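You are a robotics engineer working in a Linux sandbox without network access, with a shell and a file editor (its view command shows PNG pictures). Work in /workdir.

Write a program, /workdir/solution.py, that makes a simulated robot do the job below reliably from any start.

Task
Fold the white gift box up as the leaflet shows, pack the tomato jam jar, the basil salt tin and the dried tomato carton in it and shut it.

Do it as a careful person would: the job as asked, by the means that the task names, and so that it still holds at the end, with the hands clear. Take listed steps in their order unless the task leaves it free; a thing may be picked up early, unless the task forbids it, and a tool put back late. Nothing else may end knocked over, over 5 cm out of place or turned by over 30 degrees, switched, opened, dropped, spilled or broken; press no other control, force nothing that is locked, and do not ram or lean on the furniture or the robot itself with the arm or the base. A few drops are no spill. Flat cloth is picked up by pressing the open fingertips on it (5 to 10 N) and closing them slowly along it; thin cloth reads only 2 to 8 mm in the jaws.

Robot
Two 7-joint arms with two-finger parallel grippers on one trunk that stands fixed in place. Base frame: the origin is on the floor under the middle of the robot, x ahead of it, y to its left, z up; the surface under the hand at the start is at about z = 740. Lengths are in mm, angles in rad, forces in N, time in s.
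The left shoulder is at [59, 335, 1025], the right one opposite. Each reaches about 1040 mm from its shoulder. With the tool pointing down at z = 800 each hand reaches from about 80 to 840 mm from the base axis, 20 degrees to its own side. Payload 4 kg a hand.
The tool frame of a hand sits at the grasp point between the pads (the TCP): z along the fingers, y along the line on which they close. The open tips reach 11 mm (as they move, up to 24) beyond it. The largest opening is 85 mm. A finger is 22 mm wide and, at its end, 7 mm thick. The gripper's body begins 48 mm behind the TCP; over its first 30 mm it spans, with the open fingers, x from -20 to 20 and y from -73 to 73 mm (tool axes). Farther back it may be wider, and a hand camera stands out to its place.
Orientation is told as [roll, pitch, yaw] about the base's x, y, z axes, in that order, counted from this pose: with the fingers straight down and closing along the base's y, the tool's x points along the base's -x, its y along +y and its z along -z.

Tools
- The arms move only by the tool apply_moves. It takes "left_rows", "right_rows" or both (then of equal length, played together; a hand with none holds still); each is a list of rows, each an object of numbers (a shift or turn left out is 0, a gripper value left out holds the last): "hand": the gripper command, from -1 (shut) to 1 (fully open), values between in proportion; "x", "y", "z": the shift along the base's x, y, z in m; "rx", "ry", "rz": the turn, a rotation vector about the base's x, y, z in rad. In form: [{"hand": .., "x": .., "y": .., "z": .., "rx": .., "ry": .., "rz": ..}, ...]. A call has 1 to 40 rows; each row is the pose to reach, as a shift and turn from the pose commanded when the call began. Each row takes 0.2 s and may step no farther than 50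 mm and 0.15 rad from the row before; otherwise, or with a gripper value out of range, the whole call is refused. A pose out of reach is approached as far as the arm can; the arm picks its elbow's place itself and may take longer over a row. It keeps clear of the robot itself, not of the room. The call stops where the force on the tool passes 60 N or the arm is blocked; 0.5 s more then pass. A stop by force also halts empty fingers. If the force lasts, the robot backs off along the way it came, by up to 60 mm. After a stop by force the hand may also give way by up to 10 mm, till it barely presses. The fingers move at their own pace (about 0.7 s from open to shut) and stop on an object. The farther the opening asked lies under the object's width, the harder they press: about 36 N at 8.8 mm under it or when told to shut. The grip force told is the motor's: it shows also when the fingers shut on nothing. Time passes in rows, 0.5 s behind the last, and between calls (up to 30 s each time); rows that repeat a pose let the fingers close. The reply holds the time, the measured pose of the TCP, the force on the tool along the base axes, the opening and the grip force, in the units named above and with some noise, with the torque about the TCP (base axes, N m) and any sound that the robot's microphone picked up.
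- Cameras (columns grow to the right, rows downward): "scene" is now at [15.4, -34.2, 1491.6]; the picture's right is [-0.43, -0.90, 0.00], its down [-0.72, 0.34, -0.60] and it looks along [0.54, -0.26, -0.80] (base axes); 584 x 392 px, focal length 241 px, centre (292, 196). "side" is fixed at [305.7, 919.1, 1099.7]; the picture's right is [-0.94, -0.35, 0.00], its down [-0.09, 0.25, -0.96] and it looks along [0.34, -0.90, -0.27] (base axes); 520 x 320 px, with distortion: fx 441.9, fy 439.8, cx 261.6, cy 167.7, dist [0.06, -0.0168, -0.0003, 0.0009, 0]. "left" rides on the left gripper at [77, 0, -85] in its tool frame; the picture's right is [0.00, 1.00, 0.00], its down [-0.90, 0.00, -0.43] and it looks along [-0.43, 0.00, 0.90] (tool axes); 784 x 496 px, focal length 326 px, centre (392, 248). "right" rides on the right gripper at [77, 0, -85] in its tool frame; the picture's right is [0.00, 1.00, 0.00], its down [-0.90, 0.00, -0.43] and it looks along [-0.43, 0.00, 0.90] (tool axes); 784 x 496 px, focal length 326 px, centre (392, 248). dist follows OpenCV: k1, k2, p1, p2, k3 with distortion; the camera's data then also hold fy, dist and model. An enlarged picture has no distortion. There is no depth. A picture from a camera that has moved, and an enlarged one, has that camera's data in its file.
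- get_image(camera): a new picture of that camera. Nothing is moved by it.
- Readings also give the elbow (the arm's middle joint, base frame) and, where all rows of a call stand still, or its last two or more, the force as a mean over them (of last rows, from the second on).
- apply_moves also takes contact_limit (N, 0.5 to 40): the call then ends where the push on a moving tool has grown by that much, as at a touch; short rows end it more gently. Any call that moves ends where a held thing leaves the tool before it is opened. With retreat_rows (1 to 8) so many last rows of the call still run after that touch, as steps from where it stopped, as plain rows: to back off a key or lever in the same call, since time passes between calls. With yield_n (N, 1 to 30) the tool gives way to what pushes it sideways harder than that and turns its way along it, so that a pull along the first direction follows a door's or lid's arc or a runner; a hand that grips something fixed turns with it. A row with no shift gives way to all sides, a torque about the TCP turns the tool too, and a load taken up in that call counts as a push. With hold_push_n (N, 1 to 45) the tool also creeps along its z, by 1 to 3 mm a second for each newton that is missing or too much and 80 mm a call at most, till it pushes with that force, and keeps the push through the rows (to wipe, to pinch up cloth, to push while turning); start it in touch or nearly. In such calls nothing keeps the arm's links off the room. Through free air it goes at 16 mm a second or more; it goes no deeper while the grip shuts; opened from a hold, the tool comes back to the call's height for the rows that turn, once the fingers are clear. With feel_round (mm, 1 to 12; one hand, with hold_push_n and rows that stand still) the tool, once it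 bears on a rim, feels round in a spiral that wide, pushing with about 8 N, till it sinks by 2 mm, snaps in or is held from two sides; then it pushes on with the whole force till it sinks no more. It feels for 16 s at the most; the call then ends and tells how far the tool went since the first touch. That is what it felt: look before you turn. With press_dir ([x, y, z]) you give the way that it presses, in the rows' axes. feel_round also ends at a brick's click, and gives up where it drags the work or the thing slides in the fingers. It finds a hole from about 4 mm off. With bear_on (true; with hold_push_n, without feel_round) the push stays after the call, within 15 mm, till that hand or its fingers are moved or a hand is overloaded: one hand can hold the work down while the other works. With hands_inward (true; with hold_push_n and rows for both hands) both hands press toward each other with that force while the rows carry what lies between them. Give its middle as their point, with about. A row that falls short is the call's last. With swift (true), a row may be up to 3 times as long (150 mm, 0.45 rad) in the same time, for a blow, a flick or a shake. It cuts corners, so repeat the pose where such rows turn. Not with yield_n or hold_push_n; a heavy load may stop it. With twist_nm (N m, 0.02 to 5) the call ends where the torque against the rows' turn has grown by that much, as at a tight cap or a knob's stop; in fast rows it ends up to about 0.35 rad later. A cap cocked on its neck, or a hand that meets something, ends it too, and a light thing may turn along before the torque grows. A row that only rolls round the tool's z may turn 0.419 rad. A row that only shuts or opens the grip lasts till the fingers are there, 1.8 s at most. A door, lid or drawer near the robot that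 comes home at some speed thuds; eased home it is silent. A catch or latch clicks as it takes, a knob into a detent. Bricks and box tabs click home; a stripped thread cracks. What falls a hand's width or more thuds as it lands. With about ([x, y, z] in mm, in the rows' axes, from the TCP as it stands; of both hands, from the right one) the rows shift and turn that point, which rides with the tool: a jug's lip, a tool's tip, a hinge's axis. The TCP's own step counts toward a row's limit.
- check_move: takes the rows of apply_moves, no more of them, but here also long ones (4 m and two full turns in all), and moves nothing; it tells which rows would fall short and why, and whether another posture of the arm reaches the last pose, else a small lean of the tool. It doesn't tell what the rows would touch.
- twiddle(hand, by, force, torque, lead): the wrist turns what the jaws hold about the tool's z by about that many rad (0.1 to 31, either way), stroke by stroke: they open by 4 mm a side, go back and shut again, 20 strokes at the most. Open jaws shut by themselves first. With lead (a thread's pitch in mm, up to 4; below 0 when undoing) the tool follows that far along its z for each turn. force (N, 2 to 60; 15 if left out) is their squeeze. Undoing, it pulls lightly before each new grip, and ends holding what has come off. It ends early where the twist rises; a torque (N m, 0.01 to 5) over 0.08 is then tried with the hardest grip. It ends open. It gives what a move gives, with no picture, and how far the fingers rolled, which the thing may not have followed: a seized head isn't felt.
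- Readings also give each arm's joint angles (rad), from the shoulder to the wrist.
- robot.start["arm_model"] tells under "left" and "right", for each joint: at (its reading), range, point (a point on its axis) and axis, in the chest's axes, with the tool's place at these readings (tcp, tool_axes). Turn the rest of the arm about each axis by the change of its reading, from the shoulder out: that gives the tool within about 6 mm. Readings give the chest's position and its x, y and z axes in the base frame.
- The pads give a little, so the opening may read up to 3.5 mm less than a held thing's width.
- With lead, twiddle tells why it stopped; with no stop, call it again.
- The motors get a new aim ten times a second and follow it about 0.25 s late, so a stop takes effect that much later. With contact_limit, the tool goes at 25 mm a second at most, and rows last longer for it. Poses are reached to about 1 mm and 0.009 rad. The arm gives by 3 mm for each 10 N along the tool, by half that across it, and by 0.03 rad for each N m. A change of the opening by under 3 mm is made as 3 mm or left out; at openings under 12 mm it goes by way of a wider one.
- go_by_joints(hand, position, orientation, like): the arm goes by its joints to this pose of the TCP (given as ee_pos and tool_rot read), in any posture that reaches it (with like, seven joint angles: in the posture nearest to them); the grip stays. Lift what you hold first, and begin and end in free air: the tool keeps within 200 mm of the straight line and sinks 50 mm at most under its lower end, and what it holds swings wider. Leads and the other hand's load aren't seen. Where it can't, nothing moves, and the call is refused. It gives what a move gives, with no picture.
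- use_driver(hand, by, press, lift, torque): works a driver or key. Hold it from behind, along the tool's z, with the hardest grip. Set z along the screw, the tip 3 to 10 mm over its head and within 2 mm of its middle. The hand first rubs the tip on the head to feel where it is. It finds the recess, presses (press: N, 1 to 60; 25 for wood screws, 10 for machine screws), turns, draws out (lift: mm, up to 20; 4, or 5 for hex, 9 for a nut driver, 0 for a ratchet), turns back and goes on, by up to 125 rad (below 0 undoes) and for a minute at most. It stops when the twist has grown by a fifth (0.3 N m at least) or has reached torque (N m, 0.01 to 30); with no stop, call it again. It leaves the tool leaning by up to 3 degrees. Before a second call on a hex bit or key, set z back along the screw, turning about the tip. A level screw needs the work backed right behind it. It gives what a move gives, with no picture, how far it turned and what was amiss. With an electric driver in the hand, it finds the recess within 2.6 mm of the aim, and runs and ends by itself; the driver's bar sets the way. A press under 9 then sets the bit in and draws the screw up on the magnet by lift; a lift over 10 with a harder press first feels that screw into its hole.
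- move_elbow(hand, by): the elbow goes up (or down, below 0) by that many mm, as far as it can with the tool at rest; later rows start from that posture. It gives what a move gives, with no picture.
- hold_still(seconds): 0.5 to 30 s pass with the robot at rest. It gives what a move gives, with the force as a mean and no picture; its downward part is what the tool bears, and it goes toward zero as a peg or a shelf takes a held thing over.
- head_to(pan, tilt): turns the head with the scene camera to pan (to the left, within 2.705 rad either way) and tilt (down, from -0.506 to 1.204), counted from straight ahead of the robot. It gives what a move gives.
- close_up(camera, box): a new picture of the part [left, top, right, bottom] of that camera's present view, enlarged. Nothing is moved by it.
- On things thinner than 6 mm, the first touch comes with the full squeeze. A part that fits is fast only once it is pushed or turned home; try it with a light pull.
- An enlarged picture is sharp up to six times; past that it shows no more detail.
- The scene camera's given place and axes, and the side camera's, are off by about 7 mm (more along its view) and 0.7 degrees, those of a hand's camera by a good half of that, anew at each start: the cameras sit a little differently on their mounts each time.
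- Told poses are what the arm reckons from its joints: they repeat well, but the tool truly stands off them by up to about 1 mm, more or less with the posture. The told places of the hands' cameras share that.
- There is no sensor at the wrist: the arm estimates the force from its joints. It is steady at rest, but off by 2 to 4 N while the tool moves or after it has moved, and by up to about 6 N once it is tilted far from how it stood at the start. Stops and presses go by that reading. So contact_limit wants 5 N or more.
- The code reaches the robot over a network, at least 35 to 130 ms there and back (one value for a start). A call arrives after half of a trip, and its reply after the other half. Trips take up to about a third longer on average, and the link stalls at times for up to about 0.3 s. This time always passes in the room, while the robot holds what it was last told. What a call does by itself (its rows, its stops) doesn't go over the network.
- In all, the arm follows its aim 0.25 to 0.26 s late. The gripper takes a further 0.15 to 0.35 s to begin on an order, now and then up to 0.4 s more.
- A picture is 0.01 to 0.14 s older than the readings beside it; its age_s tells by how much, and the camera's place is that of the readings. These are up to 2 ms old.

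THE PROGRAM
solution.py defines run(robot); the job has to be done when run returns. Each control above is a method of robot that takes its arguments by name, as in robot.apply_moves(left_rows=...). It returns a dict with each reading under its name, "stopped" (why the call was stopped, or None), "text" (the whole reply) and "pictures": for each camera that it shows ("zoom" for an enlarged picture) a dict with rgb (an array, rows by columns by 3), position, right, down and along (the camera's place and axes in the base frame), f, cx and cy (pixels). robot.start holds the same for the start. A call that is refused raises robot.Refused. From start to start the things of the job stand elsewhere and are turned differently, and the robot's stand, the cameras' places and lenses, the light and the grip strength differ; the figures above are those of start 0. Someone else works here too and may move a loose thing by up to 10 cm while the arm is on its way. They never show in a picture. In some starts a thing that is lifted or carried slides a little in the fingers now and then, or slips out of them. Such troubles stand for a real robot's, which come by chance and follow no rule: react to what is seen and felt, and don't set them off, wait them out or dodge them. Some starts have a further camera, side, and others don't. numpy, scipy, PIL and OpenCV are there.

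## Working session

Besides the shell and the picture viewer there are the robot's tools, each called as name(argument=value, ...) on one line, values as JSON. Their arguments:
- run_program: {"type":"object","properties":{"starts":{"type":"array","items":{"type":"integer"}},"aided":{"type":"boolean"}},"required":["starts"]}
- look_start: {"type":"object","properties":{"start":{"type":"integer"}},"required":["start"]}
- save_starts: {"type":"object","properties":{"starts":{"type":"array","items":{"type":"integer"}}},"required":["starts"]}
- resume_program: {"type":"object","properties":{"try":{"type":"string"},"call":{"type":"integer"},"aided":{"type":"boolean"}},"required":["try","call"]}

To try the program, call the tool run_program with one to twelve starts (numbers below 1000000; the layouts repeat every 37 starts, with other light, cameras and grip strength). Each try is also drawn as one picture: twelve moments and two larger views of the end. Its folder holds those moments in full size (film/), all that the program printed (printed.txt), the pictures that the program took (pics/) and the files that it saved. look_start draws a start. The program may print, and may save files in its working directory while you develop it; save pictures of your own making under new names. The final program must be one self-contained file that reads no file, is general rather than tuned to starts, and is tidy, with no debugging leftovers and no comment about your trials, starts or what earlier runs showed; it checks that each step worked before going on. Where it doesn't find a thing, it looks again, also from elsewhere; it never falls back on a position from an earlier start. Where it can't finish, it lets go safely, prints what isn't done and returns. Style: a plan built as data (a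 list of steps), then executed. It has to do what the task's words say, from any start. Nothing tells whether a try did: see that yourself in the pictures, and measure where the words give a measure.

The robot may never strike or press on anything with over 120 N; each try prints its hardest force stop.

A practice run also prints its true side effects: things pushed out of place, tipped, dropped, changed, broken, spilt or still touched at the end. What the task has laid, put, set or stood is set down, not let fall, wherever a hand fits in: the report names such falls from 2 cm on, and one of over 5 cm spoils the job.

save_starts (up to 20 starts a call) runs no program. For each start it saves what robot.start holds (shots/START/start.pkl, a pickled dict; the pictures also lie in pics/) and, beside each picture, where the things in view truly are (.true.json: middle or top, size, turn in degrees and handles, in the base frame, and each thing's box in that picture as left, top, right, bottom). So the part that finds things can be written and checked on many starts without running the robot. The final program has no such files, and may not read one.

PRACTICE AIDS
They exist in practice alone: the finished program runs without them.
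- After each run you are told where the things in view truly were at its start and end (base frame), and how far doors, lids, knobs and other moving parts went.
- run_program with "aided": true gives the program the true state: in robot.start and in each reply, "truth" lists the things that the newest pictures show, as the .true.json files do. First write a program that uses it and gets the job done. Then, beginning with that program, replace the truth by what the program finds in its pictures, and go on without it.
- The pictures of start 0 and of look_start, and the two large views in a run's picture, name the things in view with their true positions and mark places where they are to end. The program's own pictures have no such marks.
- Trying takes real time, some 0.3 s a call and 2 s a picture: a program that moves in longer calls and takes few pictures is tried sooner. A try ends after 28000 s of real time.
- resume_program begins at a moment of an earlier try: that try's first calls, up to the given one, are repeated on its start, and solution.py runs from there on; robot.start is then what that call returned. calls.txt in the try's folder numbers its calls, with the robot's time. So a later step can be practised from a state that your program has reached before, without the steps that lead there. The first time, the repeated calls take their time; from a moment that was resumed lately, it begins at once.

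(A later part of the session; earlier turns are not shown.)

```bash
cd /workdir; cat dev/solution_075.py | sed -n 1,520p
```

```text
"""Fold the white gift box from its flat blank, pack the three goods in it and shut it.

Lengths are in mm and angles in degrees. The box's own axes are u (across, to the robot's left when
the lid points at the robot), v (from the front wall to the lid) and w (up from the table).
"""
import math
from contextlib import suppress
from dataclasses import dataclass, field, replace
from functools import partial
from typing import Callable, NamedTuple

import cv2
import numpy as np
from scipy.ndimage import map_coordinates
from scipy.spatial.transform import Rotation

TABLE = 740.0
HANDS = ("left", "right")
SIGN = {"left": 1, "right": -1}
OTHER = {"left": "right", "right": "left"}


class Stuck(Exception):
    """A move or a look did not give what the step needs."""


class Lost(Stuck):
    """What the fingers held has left them."""


def vec(*values):
    return np.array(values, float)


def unit(v):
    return v / np.maximum(np.linalg.norm(v, axis=-1, keepdims=True), 1e-9)


def cos(deg):
    return math.cos(math.radians(deg))


def sin(deg):
    return math.sin(math.radians(deg))


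def wrap(deg, span=360):
    return (deg + span / 2) % span - span / 2


def turn(axis, deg):
    """Rotation matrix about "x", "y", "z" or a unit vector."""
    x, y, z = np.eye(3)["xyz".index(axis)] if isinstance(axis, str) else axis
    k = np.array([[0, -z, y], [z, 0, -x], [-y, x, 0]])
    return np.eye(3) + sin(deg) * k + (1 - cos(deg)) * k @ k


# ---------------------------------------------------------------- the box

CARD = 3.0


class Panel:
    """One convex panel of the blank, as it lies flat, hinged on its parent along its first edge."""

    def __init__(self, parent, outline):
        self.parent = parent
        self.corners = np.array([(u, v, CARD / 2) for u, v in outline], float)
        along = unit(np.roll(self.corners, -1, 0) - self.corners)
        normals = np.cross(along, [0, 0, 1])
        self.normals = normals * np.sign((self.corners[0] - self.corners.mean(0)) @ normals[0])
        self.along = along
        self.axis = np.cross([0, 0, 1], self.normals[0])
        self.creased = np.zeros(len(outline), bool)
        self.creased[0] = parent is not None
        self.planes = np.vstack([self.normals, [0, 0, 1], [0, 0, -1]])
        self.limits = np.r_[(self.normals * self.corners).sum(1), CARD, 0]


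def blank():
    def strip(v0, half0, v1, half1):
        return [(-half0, v0), (half0, v0), (half1, v1), (-half1, v1)]

    panels = {
        "base": Panel(None, strip(-81.5, 86.5, 81.5, 86.5)),
        "front wall": Panel("base", strip(-81.5, 87.8, -129.7, 87.8)),
        "wall top": Panel("front wall", strip(-129.7, 83.5, -136.5, 83.5)),
        "inner wall": Panel("wall top", strip(-136.5, 83.5, -181.3, 80.5)),
        "back wall": Panel("base", strip(81.5, 86.5, 129.4, 86.5)),
        "lid": Panel("back wall", strip(129.4, 82, 282.6, 82)),
        "flap": Panel("lid", strip(282.6, 76.5, 321.6, 65)),
    }
    for hand, s in SIGN.items():
        for name, parent, outline in (
            ("side", "base", [(86.5, -78.2), (86.5, 78.2), (134.6, 78.2), (134.6, -78.2)]),
            ("front ear", f"{hand} side", [(89.5, -78.2), (132, -78.2), (132, -117), (122, -137), (89.5, -137)]),
            ("back ear", f"{hand} side", [(89.5, 78.2), (132, 78.2), (132, 112), (122, 132), (89.5, 132)]),
            ("wing", "lid", [(82, 274.5), (82, 135), (89, 137), (97, 142), (105, 150), (121.5, 178), (121.5, 259)]),
        ):
            panels[f"{hand} {name}"] = Panel(parent, [(s * u, v) for u, v in outline])
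    for panel in list(panels.values())[1:]:
        parent = panels[panel.parent]
        parent.creased[np.argmin(parent.normals @ panel.normals[0])] = True
    return panels


PANELS = blank()
CREASES = [name for name in PANELS if name != "base"]


@dataclass
class Box:
    """Where the box stands and how far each crease is folded."""
    x: float
    y: float
    yaw: float
    folds: dict = field(default_factory=lambda: dict.fromkeys(CREASES, 0.0))

    def folded(self, changes):
        return replace(self, folds={**self.folds, **changes})

    def at(self, u, v, w):
        return vec(self.x, self.y, TABLE) + turn("z", self.yaw) @ vec(u, v, w)

    def local(self, point):
        return (point - vec(self.x, self.y, TABLE)) @ turn("z", self.yaw)

    def placings(self):
        """For each panel, the rotation and shift that take it from the flat blank into the room."""
        placed = {"base": (turn("z", self.yaw), vec(self.x, self.y, TABLE))}
        for name in CREASES:
            panel = PANELS[name]
            r, t = placed[panel.parent]
            bend = turn(panel.axis, self.folds[name])
            placed[name] = r @ bend, t + r @ (panel.corners[0] - bend @ panel.corners[0])
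        return placed


def first_hits(placed, eye, points):
    """For the rays from eye through the points: the panel each meets first (-1: none), and whether on white card."""
    nearest = np.full(len(points), np.inf)
    index = np.full(len(points), -1)
    white = np.zeros(len(points), bool)
    for i, (name, panel) in enumerate(PANELS.items()):
        r, t = placed[name]
        planes = panel.planes @ r.T
        slope = (points - eye) @ planes.T
        reach = (panel.limits - planes @ (eye - t)) / np.where(slope == 0, 1e-12, slope)
        entries = np.where(slope < 0, reach, -np.inf)
        enter = entries.max(1)
        met = (enter < np.where(slope < 0, np.inf, reach).min(1)) & (enter > 0) & (enter < nearest)
        nearest[met], index[met] = enter[met], i
        white[met] = np.r_[panel.creased, True, True][entries.argmax(1)[met]]
    return index, white


def outline_marks(placed, eye, spacing):
    """Points where white card ends as seen from eye: their panels, flat-blank places and outward directions."""
    marks = []
    for i, (name, panel) in enumerate(PANELS.items()):
        r, t = placed[name]
        seen_from = (eye - t) @ r
        face = vec(0, 0, math.copysign(CARD / 2, seen_from[2] - CARD / 2))
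        for k, (a, b) in enumerate(zip(panel.corners, np.roll(panel.corners, -1, 0))):
            count = max(1, round(np.linalg.norm(b - a) / spacing))
            line = a + (b - a) * ((np.arange(count) + 0.5) / count)[:, None]
            across = unit(np.cross(line - seen_from, panel.along[k]))
            if not panel.creased[k]:
                sides = [(line + face, across * np.sign(across @ panel.normals[k])[:, None], 1.0)]
            elif k == 0 and panel.parent:
                sides = [(line + s * across * CARD / 2, s * across, 2.2) for s in (1, -1)]
            else:
                continue
            for flat, out, depth in sides:
                marks.append((np.full(count, i), flat, flat @ r.T + t, out @ r.T, np.full(count, depth)))
    index, flat, points, out, depth = (np.concatenate(column) for column in zip(*marks))
    inner, inner_white = first_hits(placed, eye, points - out * depth[:, None])
    _, outer_white = first_hits(placed, eye, points + out * 1.6)
    parents = np.array([list(PANELS).index(panel.parent or "base") for panel in PANELS.values()])
    own = (inner == index) | ((depth > 1) & (inner == parents[index]))
    keep = own & inner_white & ~outer_white
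    return index[keep], flat[keep], out[keep]


def in_room(placed, index, flat):
    turns, shifts = (np.array(column) for column in zip(*placed.values()))
    return np.einsum("nij,nj->ni", turns[index], flat) + shifts[index]


# ---------------------------------------------------------------- seeing

MOUNT_DOUBT = vec(4, 4, 4, 0.007, 0.007, 0.007)
ROUNDS = ((12, 4), (8, 2.5), (5, 1.5), (3, 0.8), (3, 0.6))
SCANS = {"front wall": (0, 100, 5), "back wall": (-4, 100, 1.5), "lid": (-12, 100, 1.5)}


class View:
    """One picture, with the camera's told place and the mount's estimated error (a shift and a turn)."""

    def __init__(self, camera, picture, mount):
        self.camera, self.mount = camera, mount
        self.told = vec(*picture["position"])
        self.axes = vec(picture["right"], picture["down"], picture["along"])
        self.f, self.centre = picture["f"], vec(picture["cx"], picture["cy"]) - 0.5
        rgb = np.asarray(picture["rgb"], np.float32)
        self.blue = cv2.GaussianBlur(rgb[..., 2], (0, 0), 0.6)
        red, green, blue = np.moveaxis(np.log(cv2.GaussianBlur(rgb, (0, 0), 1.0) + 4), -1, 0)
        rows, columns = np.indices(red.shape)
        self.free = np.ones(red.shape, bool)
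        if camera in HANDS:
            self.free = rows < 282 + np.maximum(0, 0.5 * (np.abs(columns - self.centre[0]) - 50))
        self.tint = np.dstack([green - red, blue - green])
        wooden = self.free & (blue - red < -0.4) & (blue - red > -1.0)
        self.wood = np.median(self.tint[wooden], 0) if wooden.any() else vec(-0.3, -0.35)
        bright = self.blue / np.median(self.blue[wooden]) if wooden.any() else self.blue / 60
        self.white = np.clip(((blue - red) - self.wood.sum() - 0.14) / 0.2, 0, 1) * np.clip((bright - 0.6) / 0.3, 0, 1)

    def eye(self, mount=None):
        return self.told + (self.mount if mount is None else mount)[:3] @ self.axes

    def project(self, points, mount=None):
        mount = self.mount if mount is None else mount
        p = (points - self.eye(mount)) @ (Rotation.from_rotvec(mount[3:]).as_matrix() @ self.axes).T
        return self.centre + self.f * p[..., :2] / np.maximum(p[..., 2:], 1)

    def on_level(self, pixel, z):
        ray = np.r_[(pixel - self.centre) / self.f, 1] @ Rotation.from_rotvec(self.mount[3:]).as_matrix() @ self.axes
        return self.eye() + ray * (z - self.eye()[2]) / ray[2]

    @staticmethod
    def read(layer, pixels, order=1):
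        return map_coordinates(layer, [pixels[..., 1], pixels[..., 0]], np.float32, order)


def match_edges(box, view, reach, spacing=5.0):
    """Look across the model's outline, up to reach each way, for the nearest step from white card to darker."""
    placed = box.placings()
    index, flat, out = outline_marks(placed, view.eye(), spacing)
    points = in_room(placed, index, flat)
    pixels = view.project(points)
    per_mm = view.project(points + out) - pixels
    shown = (view.read(view.free, pixels + 4 * per_mm, 0) > 0) & (view.read(view.free, pixels - 4 * per_mm, 0) > 0)
    index, flat, pixels, per_mm = index[shown], flat[shown], pixels[shown], per_mm[shown]
    steps = np.arange(-reach - 2, reach + 2.01, 0.25)
    line = pixels[:, None] + steps[None, :, None] * per_mm[:, None]
    blue, white = view.read(view.blue, line), view.read(view.white, line)
    drop = blue[:, 4:-12] - blue[:, 12:-4]
    peak = (drop[:, 1:-1] >= drop[:, :-2]) & (drop[:, 1:-1] > drop[:, 2:])
    good = peak & (drop[:, 1:-1] > 0.14 * blue[:, 5:-13]) & (white[:, 1:-17] > 0.4) & (white[:, 15:-3] < 0.9)
    misses = np.where(good, steps[9:-9], np.inf)
    miss = np.take_along_axis(misses, np.abs(misses).argmin(1)[:, None], 1)[:, 0]
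    return index, flat, pixels, per_mm, miss


def fit_box(box, views, doubts, calibrate=False, rounds=ROUNDS):
    """Fit place and folds (doubts: how unsure each is) to the pictures; with calibrate also the cameras' mounts."""
    mounts = {view.camera: view.mount for view in views} if calibrate else {}
    prior = np.r_[box.x, box.y, box.yaw, [box.folds[name] for name in doubts], np.zeros(6 * len(mounts))]
    spread = np.r_[30, 30, 15, list(doubts.values()), np.tile(MOUNT_DOUBT, len(mounts))]
    state = np.r_[prior[:3 + len(doubts)], np.ravel(list(mounts.values()))]

    def unpack(values):
        fitted = Box(*values[:3], {**box.folds, **dict(zip(doubts, values[3:]))})
        return fitted, dict(zip(mounts, values[3 + len(doubts):].reshape(-1, 6)))

    def misfit(values, matches):
        fitted, tried = unpack(values)
        placed = fitted.placings()
        return np.concatenate([
            ((view.project(in_room(placed, index, flat), tried.get(view.camera)) - pixels) * per_mm).sum(1)
            / (per_mm ** 2).sum(1) - miss for view, (index, flat, pixels, per_mm, miss) in zip(views, matches)])

    for reach, scale in rounds:
        matches = [match_edges(unpack(state)[0], view, reach) for view in views]
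        matches = [[column[np.isfinite(match[-1])] for column in match] for match in matches]
        errors = misfit(state, matches)
        slopes = np.column_stack([(misfit(state + nudge, matches) - errors) * 100 for nudge in np.diag(spread / 100)])
        offset, step = (state - prior) / spread, np.zeros(len(state))
        for _ in range(6):
            weights = 1 / (scale ** 2 + (errors + slopes @ step) ** 2) / 2
            step = -np.linalg.solve((slopes.T * weights) @ slopes + np.eye(len(state)), (slopes.T * weights) @ errors + offset)
        state = state + step * spread
        for camera, mount in unpack(state)[1].items():
            mounts[camera][:] = mount
    return unpack(state)[0]


def agreement(box, views, names=PANELS, within=1.5):
    """How many of these panels' outline marks lie on an edge in the pictures, and how many marks show."""
    wanted = [list(PANELS).index(name) for name in names]
    misses = np.concatenate([miss[np.isin(index, wanted)]
                             for index, *_, miss in (match_edges(box, view, 3) for view in views)])
    return int((np.abs(misses) < within).sum()), len(misses)


def search_box(box, views, radius, swing):
    """The places within radius and swing of box at which white lies just inside its outline and none outside."""
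    offsets = np.arange(-radius, radius + 1, 12.0)
    shifts = np.stack(np.meshgrid(offsets, offsets, [0]), -1).reshape(-1, 1, 3)
    found = []
    for yaw in box.yaw + np.arange(-swing, swing + 1, 4.0):
        turned = replace(box, yaw=yaw)
        placed = turned.placings()
        score = 0
        for view in views:
            index, flat, out = outline_marks(placed, view.eye(), 25)
            points = in_room(placed, index, flat)
            sides = [view.project(points + s * 8 * out + shifts) for s in (-1, 1)]
            shown = view.read(view.free, sides[0], 0) * view.read(view.free, sides[1], 0)
            score = score + (shown * (view.read(view.white, sides[0], 0) - view.read(view.white, sides[1], 0))).sum(1)
        best = score.argmax()
        found.append((score[best], replace(turned, x=box.x + shifts[best, 0, 0], y=box.y + shifts[best, 0, 1])))
    return [place for _, place in sorted(found, key=lambda pair: -pair[0])[:3]]


def fit_score(box, views):
    met, shown = agreement(box, views, within=2.0)
    return met - 0.7 * (shown - met)


def scan_fold(box, views, name):
    """The box with this crease at the angle that explains the pictures best; the front wall goes with its inner wall."""
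    low, high, step = SCANS.get(name, (-60 if "ear" in name else -4, 106, 4))
    tries = [{name: angle} for angle in np.arange(low, high, step)]
    if name == "front wall":
        tries = [{**front, "wall top": max(0.1 * roll, roll - 90), "inner wall": min(0.9 * roll, 90)}
                 for front in tries for roll in range(20, 181, 16)]
    return max((box.folded(changes) for changes in [{}, *tries]),
               key=lambda tried: fit_score(tried, views) - 0.03 * abs(tried.folds[name] - box.folds[name]))


def read_box(box, views, expected, fixed):
    """Fit the box to the pictures, given that the creases in expected may have gone there or anywhere else."""
    fits, expected = [], {name: angle for name, angle in expected.items() if name not in fixed}
    for start in [box.folded(expected), box] if expected else [box]:
        doubts = {name: 8 for name in CREASES if name not in fixed and (name in expected or abs(start.folds[name]) > 5)}
        fitted = fit_box(start, views, doubts)
        doubtful = [name for name in expected if not seen_well(fitted, views, name)]
        for name in doubtful:
            fitted = scan_fold(fitted, views, name)
        fits.append(fit_box(fitted, views, doubts, rounds=ROUNDS[2:]))
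        if not doubtful:
            break
    return max(fits, key=lambda fitted: fit_score(fitted, views) + 5 * (fitted is fits[0]))


def seen_well(box, views, name):
    met, shown = agreement(box, views, [name])
    return met > 0.6 * shown


def share(box, views, within=1.5):
    met, shown = agreement(box, views, within=within)
    return met / max(shown, 100)


def find_box(box, views, expected, fixed, calibrate):
    """Read the box where it was, else wherever it has gone nearby; None if no reading matches the pictures."""
    best = read_box(box, views, expected, fixed)
    if share(best, views) < 0.8:
        places = [fit_box(place, views, {}) for place in search_box(box.folded(expected), views, 140, 48)]
        place = max(places, key=lambda fitted: fit_score(fitted, views))
        best = max(best, read_box(replace(place, folds=box.folds), views, expected, fixed), key=partial(share, views=views))
    if calibrate:
        best = fit_box(best, views, {}, calibrate)
    return best if max(share(best, [view]) for view in views) > 0.58 else None


# ---------------------------------------------------------------- the goods

def drum(radius, low, high):
    return vec(*[(radius * cos(a), radius * sin(a), z) for a in range(0, 360, 15) for z in (low, high)])


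def ramp(values, zero, one):
    return np.clip((values - zero) / (one - zero), 0, 1)


@dataclass(eq=False)
class Good:
    """A thing to pack, with its spot in the box.

    Its solid is the part that has its colour, told by how much greener and bluer it is than the table.
    The jaws are asked to go under its width by one squeeze after the other, until they hold it with force N.
    """
    name: str
    width: float
    length: float
    height: float
    solid: np.ndarray
    colour: Callable
    spot: tuple
    squeezes: tuple
    force: float

    @property
    def oblong(self):
        return self.length > self.width


TIN = Good("basil salt tin", 51, 51, 26, drum(25.5, 0, 26),
           lambda green, blue: 0.6 * ramp(green, 0.08, 0.2) + 0.4 * ramp(green, 0.28, 0.38),
           spot=(-36, -17), squeezes=(3.5, 5, 7), force=8)
JAR = Good("tomato jam jar", 43, 43, 39, drum(20, 33, 39),
           lambda green, blue: ramp(green - blue, 0.07, 0.19) * ramp(np.abs(blue + 0.29), 0.26, 0.18) * ramp(green, -0.11, -0.05),
           spot=(36, -17), squeezes=(5, 7, 9), force=8)
CARTON = Good("dried tomato carton", 42, 70, 26, vec(*[(x, y, z) for x in (-35, 35) for y in (-21, 21) for z in (0, 26)]),
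              lambda green, blue: ramp(blue, -0.3, -0.5) * ramp(green, -0.3, -0.15),
              spot=(0, 46), squeezes=(1, 1.3, 1.7, 2.1, 2.6), force=0.4)
GOODS = (JAR, TIN, CARTON)


def colour_layer(good, view):
    tint = view.tint - view.wood
    wood = ((np.abs(tint) < (0.08, 0.12)).all(-1) & view.free).astype(np.float32)
    tint = tint - cv2.blur(tint * wood[..., None], (91, 91)) / (cv2.blur(wood, (91, 91))[..., None] + 0.02)
    return (good.colour(tint[..., 0], tint[..., 1]) * view.free).astype(np.float32)


def slide_silhouette(good, view, layer, place, floor):
    """Shift the good's silhouette over the picture to where its colour fills it and ends at it."""
    middle = vec(place[0], place[1], floor + good.solid[:, 2].mean())
    pixel = view.project(middle)
    corners = view.project(good.solid @ turn("z", place[2]).T + vec(place[0], place[1], floor)) - pixel
    size = np.abs(corners).max()
    half, slack, band = int(1.3 * size) + 3, int(size) + 2, 2 * max(2, round(size / 7)) + 1
    solid = np.zeros((2 * half + 1,) * 2, np.uint8)
    cv2.fillConvexPoly(solid, cv2.convexHull(np.round((corners + half) * 16).astype(np.int32)), 1, shift=4)
    disc = cv2.getStructuringElement(cv2.MORPH_ELLIPSE, (band, band))
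    rim, around = solid - cv2.erode(solid, disc), cv2.dilate(solid, disc) - solid
    stencil = (0.6 * rim / rim.sum() + 0.4 * solid / solid.sum() - around / around.sum()).astype(np.float32)
    patch = cv2.getRectSubPix(layer, (2 * (half + slack) + 1,) * 2, tuple(pixel))
    _, score, _, shift = cv2.minMaxLoc(cv2.matchTemplate(patch, stencil, cv2.TM_CCORR))
    return score, vec(*view.on_level(pixel + shift - slack, middle[2])[:2], place[2])


def find_good(good, view, floor=TABLE):
    """Where the picture shows the good standing upright, as (x, y, yaw), or None. On card, only strong colour counts."""
    layer = colour_layer(good, view)
    if floor > TABLE:
        layer = ramp(layer, 0.6, 1)
    _, _, stats, centres = cv2.connectedComponentsWithStats((cv2.blur(layer, (2, 2)) > 0.8).astype(np.uint8))
    best, place = 0.42, None
    for area, centre in zip(stats[1:, cv2.CC_STAT_AREA], centres[1:]):
        x, y, z = seed = view.on_level(centre, floor + good.solid[:, 2].mean())
        scale = (seed - view.eye()) @ view.axes[2] / view.f
        if not (scale > 0.2 and 250 < x < 1080 and -470 < y < 450 and 80 < area * scale ** 2 < 15000):
            continue
        tried = vec(x, y, 0)
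        for turns in (range(0, 180, 12), range(-9, 10, 3)) if good.oblong else ([0], [0]):
            score, tried = max((slide_silhouette(good, view, layer, tried + vec(0, 0, a), floor) for a in turns), key=lambda r: r[0])
        if score > best:
            best, place = score, tried
    return place


# ---------------------------------------------------------------- the arms

TIP = 24.0
DOWN = np.diag([-1.0, 1.0, -1.0])
CAMERA_BACK, CAMERA_FRONT, CAMERA_OUT = 0, 180, 270
FACE = -11.0
SHOULDERS = {hand: vec(59, s * 335, 1025) for hand, s in SIGN.items()}
WRIST, REACH = 309.5, 724.0


class Pose(NamedTuple):
    at: np.ndarray
    axes: np.ndarray
    opening: float = 0.0

    def shifted(self, by):
        return self._replace(at=self.at + by)

    def wrist(self):
        return self.at - WRIST * self.axes[:, 2]


def within_reach(hand, pose):
    """The pose, leant toward the shoulder about its fingertip as far as the arm's length makes necessary."""
    tip = pose.at + TIP * pose.axes[:, 2]
    for _ in range(60):
        if np.linalg.norm(pose.wrist() - SHOULDERS[hand]) <= REACH:
            break
        axes = turn(unit(np.cross(pose.axes[:, 2], tip - SHOULDERS[hand])), 0.5) @ pose.axes
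        pose = Pose(tip - TIP * axes[:, 2], axes, pose.opening)
    return pose


def finger(box, u, v, w, spin, lean_u=0.0, lean_v=0.0, opening=0.0, edge=0.0, depth=TIP):
    """The tool with its tip at (u, v, w) and its top leaning toward +u and +v.

    Spin 0 has the camera on the lid's side and 270 toward +u. With edge=FACE it is the tip's
    edge on the side away from the camera that lies at the point.
    """
    axes = turn("z", box.yaw) @ turn("x", -lean_v) @ turn("y", lean_u) @ turn("z", spin - 90) @ DOWN
    return Pose(box.at(u, v, w) - axes @ vec(edge, 0, depth), axes, opening)


def lean_and_heading(hand, axes):
    """Split an orientation into a lean and a turn about the vertical, within the span that the wrist allows."""
    upright = Rotation.align_vectors([[0, 0, -1]], [axes[:, 2]])[0]
    x = upright.apply(axes[:, 0])
    s = SIGN[hand]
    return -upright.as_rotvec(), s * (wrap(s * math.degrees(math.atan2(-x[1], -x[0])) - 135) + 135)


def turning(hand, a, b, count=4):
    """Poses from a to b that keep the wrist off its stop."""
    (lean_a, head_a), (lean_b, head_b) = lean_and_heading(hand, a.axes), lean_and_heading(hand, b.axes)
    return [Pose(a.at + k * (b.at - a.at), Rotation.from_rotvec(lean_a + k * (lean_b - lean_a)).as_matrix()
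                 @ turn("z", head_a + k * (head_b - head_a)) @ DOWN, b.opening) for k in np.arange(1, count + 1) / count]


class Arms:
    """Moves the hands along lists of poses and keeps track of what they were last told."""

    def __init__(self, robot):
        self.robot, self.state = robot, robot.start
        self.aim = {hand: self.pose(hand) for hand in HANDS}
```

```bash
cd /workdir; cat dev/solution_075.py | sed -n 520,1000p
```

```text
        self.aim = {hand: self.pose(hand) for hand in HANDS}
        self.clicks = 0

    def pose(self, hand):
        axes = Rotation.from_euler("xyz", self.state[f"{hand}_tool_rot"]).as_matrix() @ DOWN
        return Pose(vec(*self.state[f"{hand}_ee_pos"]), axes, min(85.0, self.state[f"{hand}_opening"]))

    def lag(self, hand):
        """How far the hand is held off its aim; the arm is a spring, so this tells the push."""
        return self.pose(hand).at - self.aim[hand].at

    def call(self, name, **arguments):
        try:
            self.state = getattr(self.robot, name)(**arguments)
        except self.robot.Refused as refusal:
            raise Stuck(f"{name} was refused: {refusal}")
        self.clicks += sum(line.count("click") for line in self.state["text"].splitlines() if line.startswith("heard"))

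    def aim_where_it_is(self, hands):
        for hand in hands:
            self.aim[hand] = self.pose(hand)._replace(opening=self.aim[hand].opening)

    def rows(self, paths, step, swing):
        """Both hands' paths, cut into equally many rows of at most step mm and swing rad."""
        rows = {hand: [self.aim[hand]] for hand in paths}
        for i in range(max(map(len, paths.values()))):
            legs = {}
            for hand, path in paths.items():
                a, b = rows[hand][-1], within_reach(hand, path[min(i, len(path) - 1)])
                legs[hand] = a, b, Rotation.from_matrix(b.axes @ a.axes.T).as_rotvec()
            need = max(max(np.linalg.norm(b.at - a.at) / step, np.linalg.norm(spin) / swing, 0.01 * abs(b.opening - a.opening))
                       for a, b, spin in legs.values())
            count = math.ceil(need - 1e-3)
            for hand, (a, b, spin) in legs.items():
                rows[hand] += [Pose(a.at + k * (b.at - a.at), Rotation.from_rotvec(k * spin).as_matrix() @ a.axes, b.opening)
                               for k in np.arange(1, count + 1) / max(count, 1)]
        return rows

    def move(self, paths, step=30.0, swing=0.12, wait=1, airborne=False, **options):
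        """Play the paths. An airborne right arm near the side wall goes in short stretches and minds its elbow."""
        rows = {hand: poses[1:] + poses[-1:] * wait for hand, poses in self.rows(paths, step, swing).items()}
        near_wall = airborne and any(pose.wrist()[1] < -120 for pose in rows.get("right", ()))
        length = 4 if near_wall else 40
        for first in range(0, max(map(len, rows.values())), length):
            if near_wall:
                self.mind_elbow()
            batch = {hand: poses[first:first + length] for hand, poses in rows.items()}
            self.call("apply_moves", **options,
                      **{f"{hand}_rows": [self.row(hand, pose) for pose in poses] for hand, poses in batch.items()})
            self.aim.update({hand: poses[-1] for hand, poses in batch.items()})
            short = [line for line in self.state["text"].splitlines() if "out of reach" in line]
            if self.state["stopped"] or short:
                self.aim_where_it_is(HANDS if "commanded pose is now the measured" in self.state["text"] else paths)
                why = self.state["stopped"] or short[0]
                raise Lost(why) if "left the tool" in why else Stuck(why)

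    def row(self, hand, pose):
        aim = self.aim[hand]
        values = (pose.opening / 42.5 - 1, *(pose.at - aim.at) / 1000, *Rotation.from_matrix(pose.axes @ aim.axes.T).as_rotvec())
        return dict(zip(("hand", "x", "y", "z", "rx", "ry", "rz"), map(float, values)))

    def go(self, hand, *poses, **how):
        self.move({hand: poses}, **how)

    def force(self, hand):
        return vec(*self.state[f"{hand}_contact_force"])

    def push(self, hand):
        return self.force(hand)[2]

    def press(self, hand, pose, force, brace=0):
        """Come down on what lies a little above pose and bear on it with about this force, braced by a sideways shift."""
        idle = self.push(hand)
        self.go(hand, pose, step=6)
        sunk = self.lag(hand)[2]
        if sunk < 2:
            raise Stuck("nothing lies under the fingertip")
        stiffness = np.clip((self.push(hand) - idle) / sunk, 1.5, 3.5)
        if force / stiffness > sunk + 2:
            self.go(hand, pose.shifted(brace + vec(0, 0, sunk - force / stiffness)), step=4)

    def travel(self, goals, height=110):
        """Up, across and down. Two hands that have far to turn do it apart, each on its own side."""
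        ends = {}
        for hand, goal in goals.items():
            top = max(TABLE + TIP + height, goal.at[2])
            ends[hand] = [pose.shifted(vec(0, 0, max(0, top - pose.at[2]))) for pose in (self.aim[hand], goal)]
        far = any(abs(lean_and_heading(hand, a.axes)[1] - lean_and_heading(hand, b.axes)[1]) > 60 for hand, (a, b) in ends.items())
        middle = np.mean([pose.at[1] for pair in ends.values() for pose in pair])
        paths = {}
        for hand, pair in ends.items():
            s = SIGN[hand]
            apart = [pose.shifted(vec(0, s * max(0, 160 - s * (pose.at[1] - middle)), 0)) for pose in pair]
            a, b = apart if far and len(goals) == 2 else pair
            paths[hand] = [pair[0], a, *turning(hand, a, b), pair[1], goals[hand]]
        self.move(paths, step=40, swing=0.145, airborne=True)

    def mind_elbow(self):
        """Bring the right elbow up if it hangs out toward the side wall."""
        elbow = vec(*self.state["right_elbow"]) - SHOULDERS["right"]
        arm = unit(self.pose("right").wrist() - SHOULDERS["right"])
        outward = unit(elbow - (elbow @ arm) * arm) @ unit(np.cross(arm, [0, 0, 1]))
        if elbow[1] < 170 and outward > (0.25 if elbow[1] > -20 else 0.12):
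            self.call("move_elbow", hand="right", by=200)

    def back_off(self):
        """Ease off, let go of anything pinched and draw both hands back along their fingers, clear of the work."""
        def eased(hand):
            return self.pose(hand)._replace(opening=self.aim[hand].opening)

        def opened(hand):
            pinching = self.pose(hand).opening > 1.5
            return self.aim[hand]._replace(opening=min(85, self.pose(hand).opening + 12)) if pinching else self.aim[hand]

        def drawn_back(hand):
            aim = self.aim[hand]
            return aim.shifted(-50 * aim.axes[:, 2] * (aim.at[2] < TABLE + 220))

        with suppress(Stuck):
            self.mind_elbow()
        for stage in (eased, opened, drawn_back):
            with suppress(Stuck):
                self.move({hand: [stage(hand)] for hand in HANDS}, step=10, wait=2)


# ---------------------------------------------------------------- what is known of the work

LOCKED = {"front wall": 90, "wall top": 84, "inner wall": 95, "left side": 89, "right side": 89,
          "left front ear": 90, "right front ear": 90}


class Job:
    def __init__(self, robot):
        self.robot, self.arms = robot, Arms(robot)
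        self.mounts = {camera: np.zeros(6) for camera in (*HANDS, "scene")}
        self.box = Box(580, 60, 50)
        self.found = self.calibrated = self.locked = False
        self.places = {}
        self.packed = {}
        self.lane = 170.0
        self.table_edge = None

    def view(self, camera):
        return View(camera, self.robot.get_image(camera=camera)["pictures"][camera], self.mounts[camera])

    def clear_height(self):
        """A height at which a fingertip passes over the box."""
        placed = self.box.placings()
        return 45 - TABLE + max((PANELS[name].corners @ r.T + t)[:, 2].max() for name, (r, t) in placed.items())

    def travel(self, **goals):
        self.arms.travel(goals, max(100, self.clear_height()))

    def views_of_box(self, nudge=0, aslant=False):
        """Both hands' pictures of the box from above its two sides; aslant, they show a lid's height better."""
        v, w, lean = (0, 170, 40) if aslant else (55, 150, 15)
        x, y, _ = self.box.at(0, v, 0)
        over = Box(np.clip(x + nudge, 380, 600), np.clip(y, -60, 220), 90)
        self.travel(**{hand: finger(over, s * 80, 0, w, s * CAMERA_OUT, s * lean) for hand, s in SIGN.items()})
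        return [self.view(hand) for hand in HANDS]

    def look(self, expected=None):
        """Bring the box's place and folds up to date; look from elsewhere if the pictures don't bear it out."""
        expected = expected or {}
        for nudge in (0, -60, 60):
            try:
                views = self.views_of_box(nudge, aslant=expected.get("lid", 0) > 45)
            except Stuck:
                self.arms.back_off()
                continue
            box = find_box(self.box, views, expected, LOCKED if self.locked else (), not self.calibrated)
            if box:
                self.box = box
                return views
        raise Stuck("the box can't be made out")

    def note_goods(self, views):
        for good in GOODS:
            places = [place for place in (find_good(good, view) for view in views) if place is not None]
            if places:
                self.places[good] = places[0]

    def in_box_axes(self, place):
        return self.box.local(vec(*place[:2], TABLE))[:2]

    def floor(self, place):
        """How high above the table a good stands at this place: on the tray's bottom or on the table itself."""
        return CARD if np.abs(self.in_box_axes(place)).max() < 84 else 0

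    def sight(self, good, camera):
        """Where a new picture shows the good, in the tray or outside it, or None."""
        view = self.view(camera)
        for floor in (CARD, 0):
            place = find_good(good, view, TABLE + floor)
            if place is not None and self.floor(place) == floor:
                return place


# ---------------------------------------------------------------- steps: getting the blank into place

FRONT_WORK_X, LID_WORK_X = 485.0, 548.0  # where both hands reach the front wall, and the lid
DRAG_GAIN = 1.15  # the blank lags behind the fingertips that drag it


def survey(job):
    """Find the blank and the goods, and bring both arms into a posture in which the wrists turn freely."""
    arms = job.arms
    views = [job.view(camera) for camera in (*HANDS, "scene")]
    for hand, s in SIGN.items():
        arms.call("go_by_joints", hand=hand, position=[430, s * 250, 1000], orientation=[0, 0, math.pi],
                  like=[-0.1, 0.4, -0.5, 1.6, 0.2, 1.2, -0.3] if hand == "left" else [0.2, 0.4, 0, 1.6, 0, 1.2, 0])
        arms.aim_where_it_is([hand])
    arms.call("head_to", pan=-0.05, tilt=0.9)
    views.append(job.view("scene"))
    job.note_goods(views)
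    job.box = search_box(Box(580, 60, 50), views[:3], 200, 180)[0]
    job.box = fit_box(job.box, views[:3], {}, calibrate=True)
    job.look()
    job.found = True
    beside = [place[1] + good.length / 2 + (185 if place[0] < 680 else 120) for good, place in job.places.items()]
    job.lane = float(np.clip(max(beside, default=200), 170, 215))


def drag_cost(job, way):
    """How near the blank comes to the goods and to the things at the back and left, on a way through these places."""
    rim = np.concatenate([panel.corners + k * (np.roll(panel.corners, -1, 0) - panel.corners)
                          for panel in PANELS.values() for k in (0, 0.25, 0.5, 0.75)])
    places = [a + k * (b - a) for a, b in zip(way, way[1:]) for k in np.linspace(0, 1, 9)]
    rims = np.array([(rim @ turn("z", yaw).T)[:, :2] + (x, y) for x, y, yaw in places])
    room = [max(700, rims[0, :, 0].max()) - rims[..., 0].max(), max(530, rims[0, :, 1].max()) - rims[..., 1].max()]
    for good, place in job.places.items():
        gaps = np.linalg.norm(rims - place[:2], axis=-1).min(1) - good.length / 2
        room.append(gaps.min() - min(30, gaps[0]))
    return -np.minimum(room, 0).sum() + 0.02 * sum(np.linalg.norm((b - a) * (1, 1, 2)) for a, b in zip(way, way[1:]))


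def drag_blank(job):
    """Slide and turn the blank under two fingertips, one stretch of the way to the work place."""
    box = job.box
    here, goal = vec(box.x, box.y, 90 + wrap(box.yaw - 90)), vec(FRONT_WORK_X, job.lane, 90)
    ways = [[here, here + (goal - here) * (kx, ky, kt) + (0, dy, 0), goal]
            for kx in (0, 0.5, 1) for ky, dy in ((0.5, 0), (1, 0), (1, 50)) for kt in (0, 0.3, 0.6, 1)]
    way = min([[here, goal]] + ways, key=lambda way: drag_cost(job, way) + 0.5 * len(way))
    stretch = (way[1] - here) * DRAG_GAIN
    stretch *= min(1, 60 / max(abs(stretch[2]), 1))

    def fingers(w, *ks):
        spots = [Box(box.x + k * stretch[0], box.y + k * stretch[1], 90 + (k - 0.5) * stretch[2]) for k in ks]
        return {hand: [finger(spot, s * 105, 0, w, s * 245, s * 12) for spot in spots] for hand, s in SIGN.items()}

    job.travel(**{hand: poses[0] for hand, poses in fingers(14, 0).items()})
    job.arms.move(fingers(-1, 0), step=4)
    job.arms.move(fingers(-1, *np.linspace(0, 1, 9)), step=10, swing=0.06)
    job.arms.move(fingers(14, 1), step=8, wait=0)
    job.box = Box(*(here + stretch / DRAG_GAIN))
    job.look()


def blank_in_place(job):
    return abs(job.box.x - FRONT_WORK_X) < 18 and abs(job.box.y - job.lane - 5) < 18 and abs(wrap(job.box.yaw - 90)) < 5


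def calibrate(job):
    """Find how the hand cameras sit on their mounts, from pictures of the flat blank taken from three sides."""
    views = []
    for spin, v, lean_v in ((CAMERA_FRONT, 140, -10), (CAMERA_BACK, -60, 10)):
        job.travel(**{hand: finger(job.box, s * 160, v, 160, spin, s * 15, lean_v) for hand, s in SIGN.items()})
        views += [job.view(hand) for hand in HANDS]
    views += job.views_of_box()
    box = fit_box(job.box, views, {}, calibrate=True, rounds=ROUNDS[:1] + ROUNDS)
    job.calibrated = share(box, views, 3) > 0.6 and share(box, views[-2:]) > 0.6
    if job.calibrated:
        job.box = box
    else:
        job.look()


# ---------------------------------------------------------------- steps: folding

BRACE = {"left": 7.5, "right": 4.0}  # how far a holding hand is shifted against the other hand's push
BACK_REST = 16.0  # a fold of the back wall at which the open box still rests on its base


def holder(box, hand, u, v, w, lean):
    """A fingertip on the card, leaning to its own side to leave room for the other hand."""
    return finger(box, u, v, w, SIGN[hand] * CAMERA_OUT, SIGN[hand] * lean)


def way_down(box, hold, v):
    """The poses hold(v, w) down to just above the card. A raised lid is rocked onto the table that way, and let up gently."""
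    return [hold(81.5 + (v - 81.5) * cos(a), 12 + (v - 81.5) * sin(a)) for a in np.linspace(box.folds["back wall"], 0, 4)]


def lift_edge(job, hand, edge, crease, length, fold, force):
    """Press a fingertip against a panel's cut edge with about this force and carry it up round the crease.

    edge(a, w) is the pose with the fingertip a out from the box's middle and w high. The arm is the
    spring that keeps up the force. Returns how far out the crease was felt to lie.
    """
    arms = job.arms
    if fold > 35:
        arms.go(hand, edge(crease + length + 9, 14), edge(crease + 20, 24), step=6)
        return crease
    fold = fold if fold > 4 else 0
    out, light = edge(cos(fold), sin(fold)).at - edge(0, 0).at, 7 + length / 4.8
    level = length * sin(fold) if fold else -4

    def arc(angle, preload):
        return edge(felt + (length - preload) * cos(angle), 1 + (length - preload) * sin(angle) if angle else -0.5)

    felt = crease
    arms.go(hand, edge(crease + length + 9, level), step=6)
    idle = arms.force(hand)
    arms.go(hand, edge(crease + length * cos(fold) - 1, level), arc(fold, light).shifted(vec(0, 0, 0 if fold else -3.5)), step=5)
    stiffness = (arms.force(hand) - idle) @ out / max(arms.lag(hand) @ out, 1)
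    aimed, firm = light, float(np.clip(force / max(stiffness, 1), light - 2, light + 5))
    for angle in (0, 0, 6, 12, 18):
        felt += (arms.lag(hand) @ out - aimed) / cos(fold)
        if abs(felt - crease) > 14:
            raise Stuck("the fingertip isn't on the panel's edge")
        aimed = firm
        arms.go(hand, arc(fold + angle, firm), step=3, wait=0)
    for angle in np.arange(fold + 22, 59, 4):
        arms.go(hand, arc(angle, np.interp(angle, (32, 56), (firm, min(firm, light)))), step=3, wait=0)
    return felt


def bend_over(job, hand, edge, crease, length, low):
    """Push a raised panel right over, so that it springs back to stand upright."""
    def path(*points):
        return [edge(crease + a * length / 48, w * length / 48 if w > 0 else w, 0) for a, w in points]

    job.arms.go(hand, *path((8, 31), (-3, 34), (-19, 30), (-31, 18), (-35, low)), step=5, wait=2)
    job.arms.go(hand, *path((-31, 25), (-7, 38), (24, 38)), step=8)


def fold_up(job, hand, name, crease, length, v, hold_u, hold_lean, low):
    """Fold a side or a wing upright with the hand on its side, while the other holds the card down."""
    box, s, other = job.box, SIGN[hand], OTHER[hand]

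    def edge(a, w, lean=-5):
        return finger(box, s * a, v, w, s * CAMERA_OUT, s * lean, edge=FACE)

    hold = partial(holder, box, other, s * hold_u, lean=hold_lean)
    down = way_down(box, hold, v)
    job.travel(**{hand: edge(crease + length + 9 + box.folds["back wall"], 12), other: down[0]})
    job.arms.go(other, *down, step=8, wait=0)
    job.arms.press(other, hold(v, -3), 42, brace=BRACE[other] * (edge(1, 0).at - edge(0, 0).at))
    crease = lift_edge(job, hand, edge, crease, length, box.folds[name], force=27)
    bend_over(job, hand, edge, crease, length, low)
    job.arms.go(other, *down[::-1], step=6, wait=0)


def fold_side(job, hand):
    fold_up(job, hand, f"{hand} side", 86.5, 48.1, 0, hold_u=0, hold_lean=25, low=2)


def fold_wing(job, hand):
    fold_up(job, hand, f"{hand} wing", 82, 39.5, 215, hold_u=8, hold_lean=20, low=-6)


def fold_ear(job, hand, end, over):
    """Sweep an ear of a raised side inward, past square; end is -1 at the front and 1 at the back."""
    box, s, other = job.box, SIGN[hand], OTHER[hand]

    def behind(angle, gap=0):
        off = 1.5 + gap + 11 * abs(cos(angle)) + 10 * abs(sin(angle))
        u, v = 86.5 - 38 * sin(angle) + off * cos(angle), 78.3 + 38 * cos(angle) + off * sin(angle)
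        return finger(box, s * u, end * v, 20, s * CAMERA_OUT)

    job.travel(**{hand: behind(0, gap=42), other: holder(box, other, 0, -end * 20, 12, 20)})
    job.arms.press(other, holder(box, other, 0, -end * 20, -3, 20), 16)
    job.arms.go(hand, *map(behind, np.linspace(0, over, 18)), step=8, wait=2)
    job.arms.go(hand, *map(behind, np.linspace(over, 60, 8)), step=12)


def front_finger(box, out, w, lean=0):
    return finger(box, 0, -out, w, CAMERA_FRONT, lean_v=lean, edge=FACE)


def inner_finger(box, v, w):
    return finger(box, 0, v, w, CAMERA_BACK, -8, 28, edge=FACE)


def curl_inner_wall(job):
    """Break the inner wall's crease while the front wall still lies flat."""
    arms = job.arms
    outer, inner = partial(front_finger, job.box), partial(inner_finger, job.box)
    job.travel(left=outer(195, 25, 4), right=inner(25, 25))
    arms.press("right", inner(25, 2), 28)
    arms.go("left", outer(190, -7, 4), step=5)
    arms.go("left", outer(168, -7, 4), step=4)
    arms.go("left", *[outer(133 + 32 * cos(a), 1 + 32 * sin(a), 4) for a in range(0, 61, 5)], outer(135, 33, 4), step=3, wait=0)
    arms.go("left", outer(152, 52, 4), outer(188, 60), step=10, wait=0)


def roll_front(job):
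    """Raise the front wall, then roll the inner wall over the ears until its tabs click into the slots."""
    arms = job.arms
    outer, inner = partial(front_finger, job.box), partial(inner_finger, job.box)
    risen, clicks = min(job.box.folds["front wall"], 78), arms.clicks

    def arc(angle, radius):
        return outer(81.5 + radius * cos(angle), 1.5 + radius * sin(angle), -0.4 * max(0, angle - 50))

    job.travel(left=outer(195, 12) if risen < 12 else arc(risen - 5, 120), right=inner(25, 25))
    arms.press("right", inner(25, 2), 28)
    if risen < 12:
        arms.go("left", outer(150, 13), outer(132, 15), outer(126, 18), step=5, wait=0)
    else:
        arms.go("left", arc(risen + 2, 95), arc(risen + 8, 68), arc(risen + 12, 47), step=5, wait=0)
    arms.go("left", *[arc(a, 47) for a in np.linspace(max(25, risen + 15), 95, 15)], step=5, wait=0)
    arms.go("left", outer(73, 45, -22), step=4)
    if arms.lag("left")[2] < 6:
        raise Stuck("the fingertip isn't on top of the front wall")
    arms.go("right", inner(25, 30), inner(0, 100), inner(-52, 98), inner(-50, 72), step=12)
    for a in range(0, 81, 20):
        arms.go("right", inner(-77 + 30 * cos(a), 52 - 30 * sin(a)), step=4, wait=0)
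        if arms.lag("right")[2] > 20 or arms.lag("left")[2] < 4:
            raise Stuck("the inner wall doesn't roll in")
    arms.go("right", inner(-76, 20), step=3)
    arms.go("right", inner(-81, 20), step=3)
    arms.go("right", inner(-86, 20), step=3)
    arms.go("left", outer(68, 36, -22), step=4)
    for w in (31, 26, 22):
        arms.go("left", finger(job.box, 0, -66, w, CAMERA_FRONT, 8, -5, edge=FACE), step=4, swing=0.06, wait=2)
        if arms.clicks >= clicks + 2:
            job.locked, job.box = True, job.box.folded(LOCKED)
        if job.locked or arms.push("left") > 46:
            break
    arms.go("right", inner(-40, 25), inner(-10, 90), step=12)
    arms.go("left", outer(70, 55, -8), outer(85, 110, -22), step=10)


def find_table_edge(job):
    """Feel, beside the lid, how near to the robot the table still bears a fingertip."""
    for x in range(225, 400, 25):
        spot = Box(x, job.box.y - 175, 90)
        if x == 225:
            job.travel(right=finger(spot, 0, 0, 12, -CAMERA_OUT, -10))
        job.arms.go("right", finger(spot, 0, 0, 12, -CAMERA_OUT, -10), finger(spot, 0, 0, -6, -CAMERA_OUT, -10), step=6, wait=2)
        borne = job.arms.lag("right")[2] > 3
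        job.arms.go("right", finger(spot, 0, 0, 12, -CAMERA_OUT, -10), step=9, wait=0)
        if borne:
            job.table_edge = x
            return


def flap_work_x(job):
    return job.table_edge + 345


def shift_tray(job, to_x):
    """Take the tray by its front wall and move it along the table."""
    arms, box, goal = job.arms, job.box, Box(to_x(job), job.lane, 90)

    def wall(place, w, opening):
        return finger(place, 0, -78.1, w, CAMERA_OUT, 10, opening=opening)

    job.travel(left=wall(box, 70, 36), right=finger(box, -220, 60, 150, -CAMERA_OUT, -15))
    arms.go("left", wall(box, 24, 36), wall(box, 24, 0), step=12, wait=4)
    if not 6 < arms.pose("left").opening < 15:
        raise Stuck("the front wall isn't between the fingers")
    arms.go("left", wall(box, 26, 0), wall(goal, 26, 0), wall(goal, 24, 0), step=12, swing=0.05)
    job.box = replace(goal, folds=box.folds)
    arms.go("left", wall(goal, 24, 30), wait=3)
    arms.go("left", wall(goal, 80, 30), step=20, wait=0)


def tray_at(job, to_x):
    return abs(job.box.x - to_x(job)) < 12 and abs(job.box.y - job.lane) < 20 and abs(wrap(job.box.yaw - 90)) < 5


def fold_back(job):
    """Fold the back wall square to the base: the left hand pins it on the table while the right swings the tray up.

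    The fold can't stay so until the lid is shut. It is eased back far enough for the box to rest on its base.
    """
    arms, box = job.arms, job.box
    rest = box.folds["back wall"]
```

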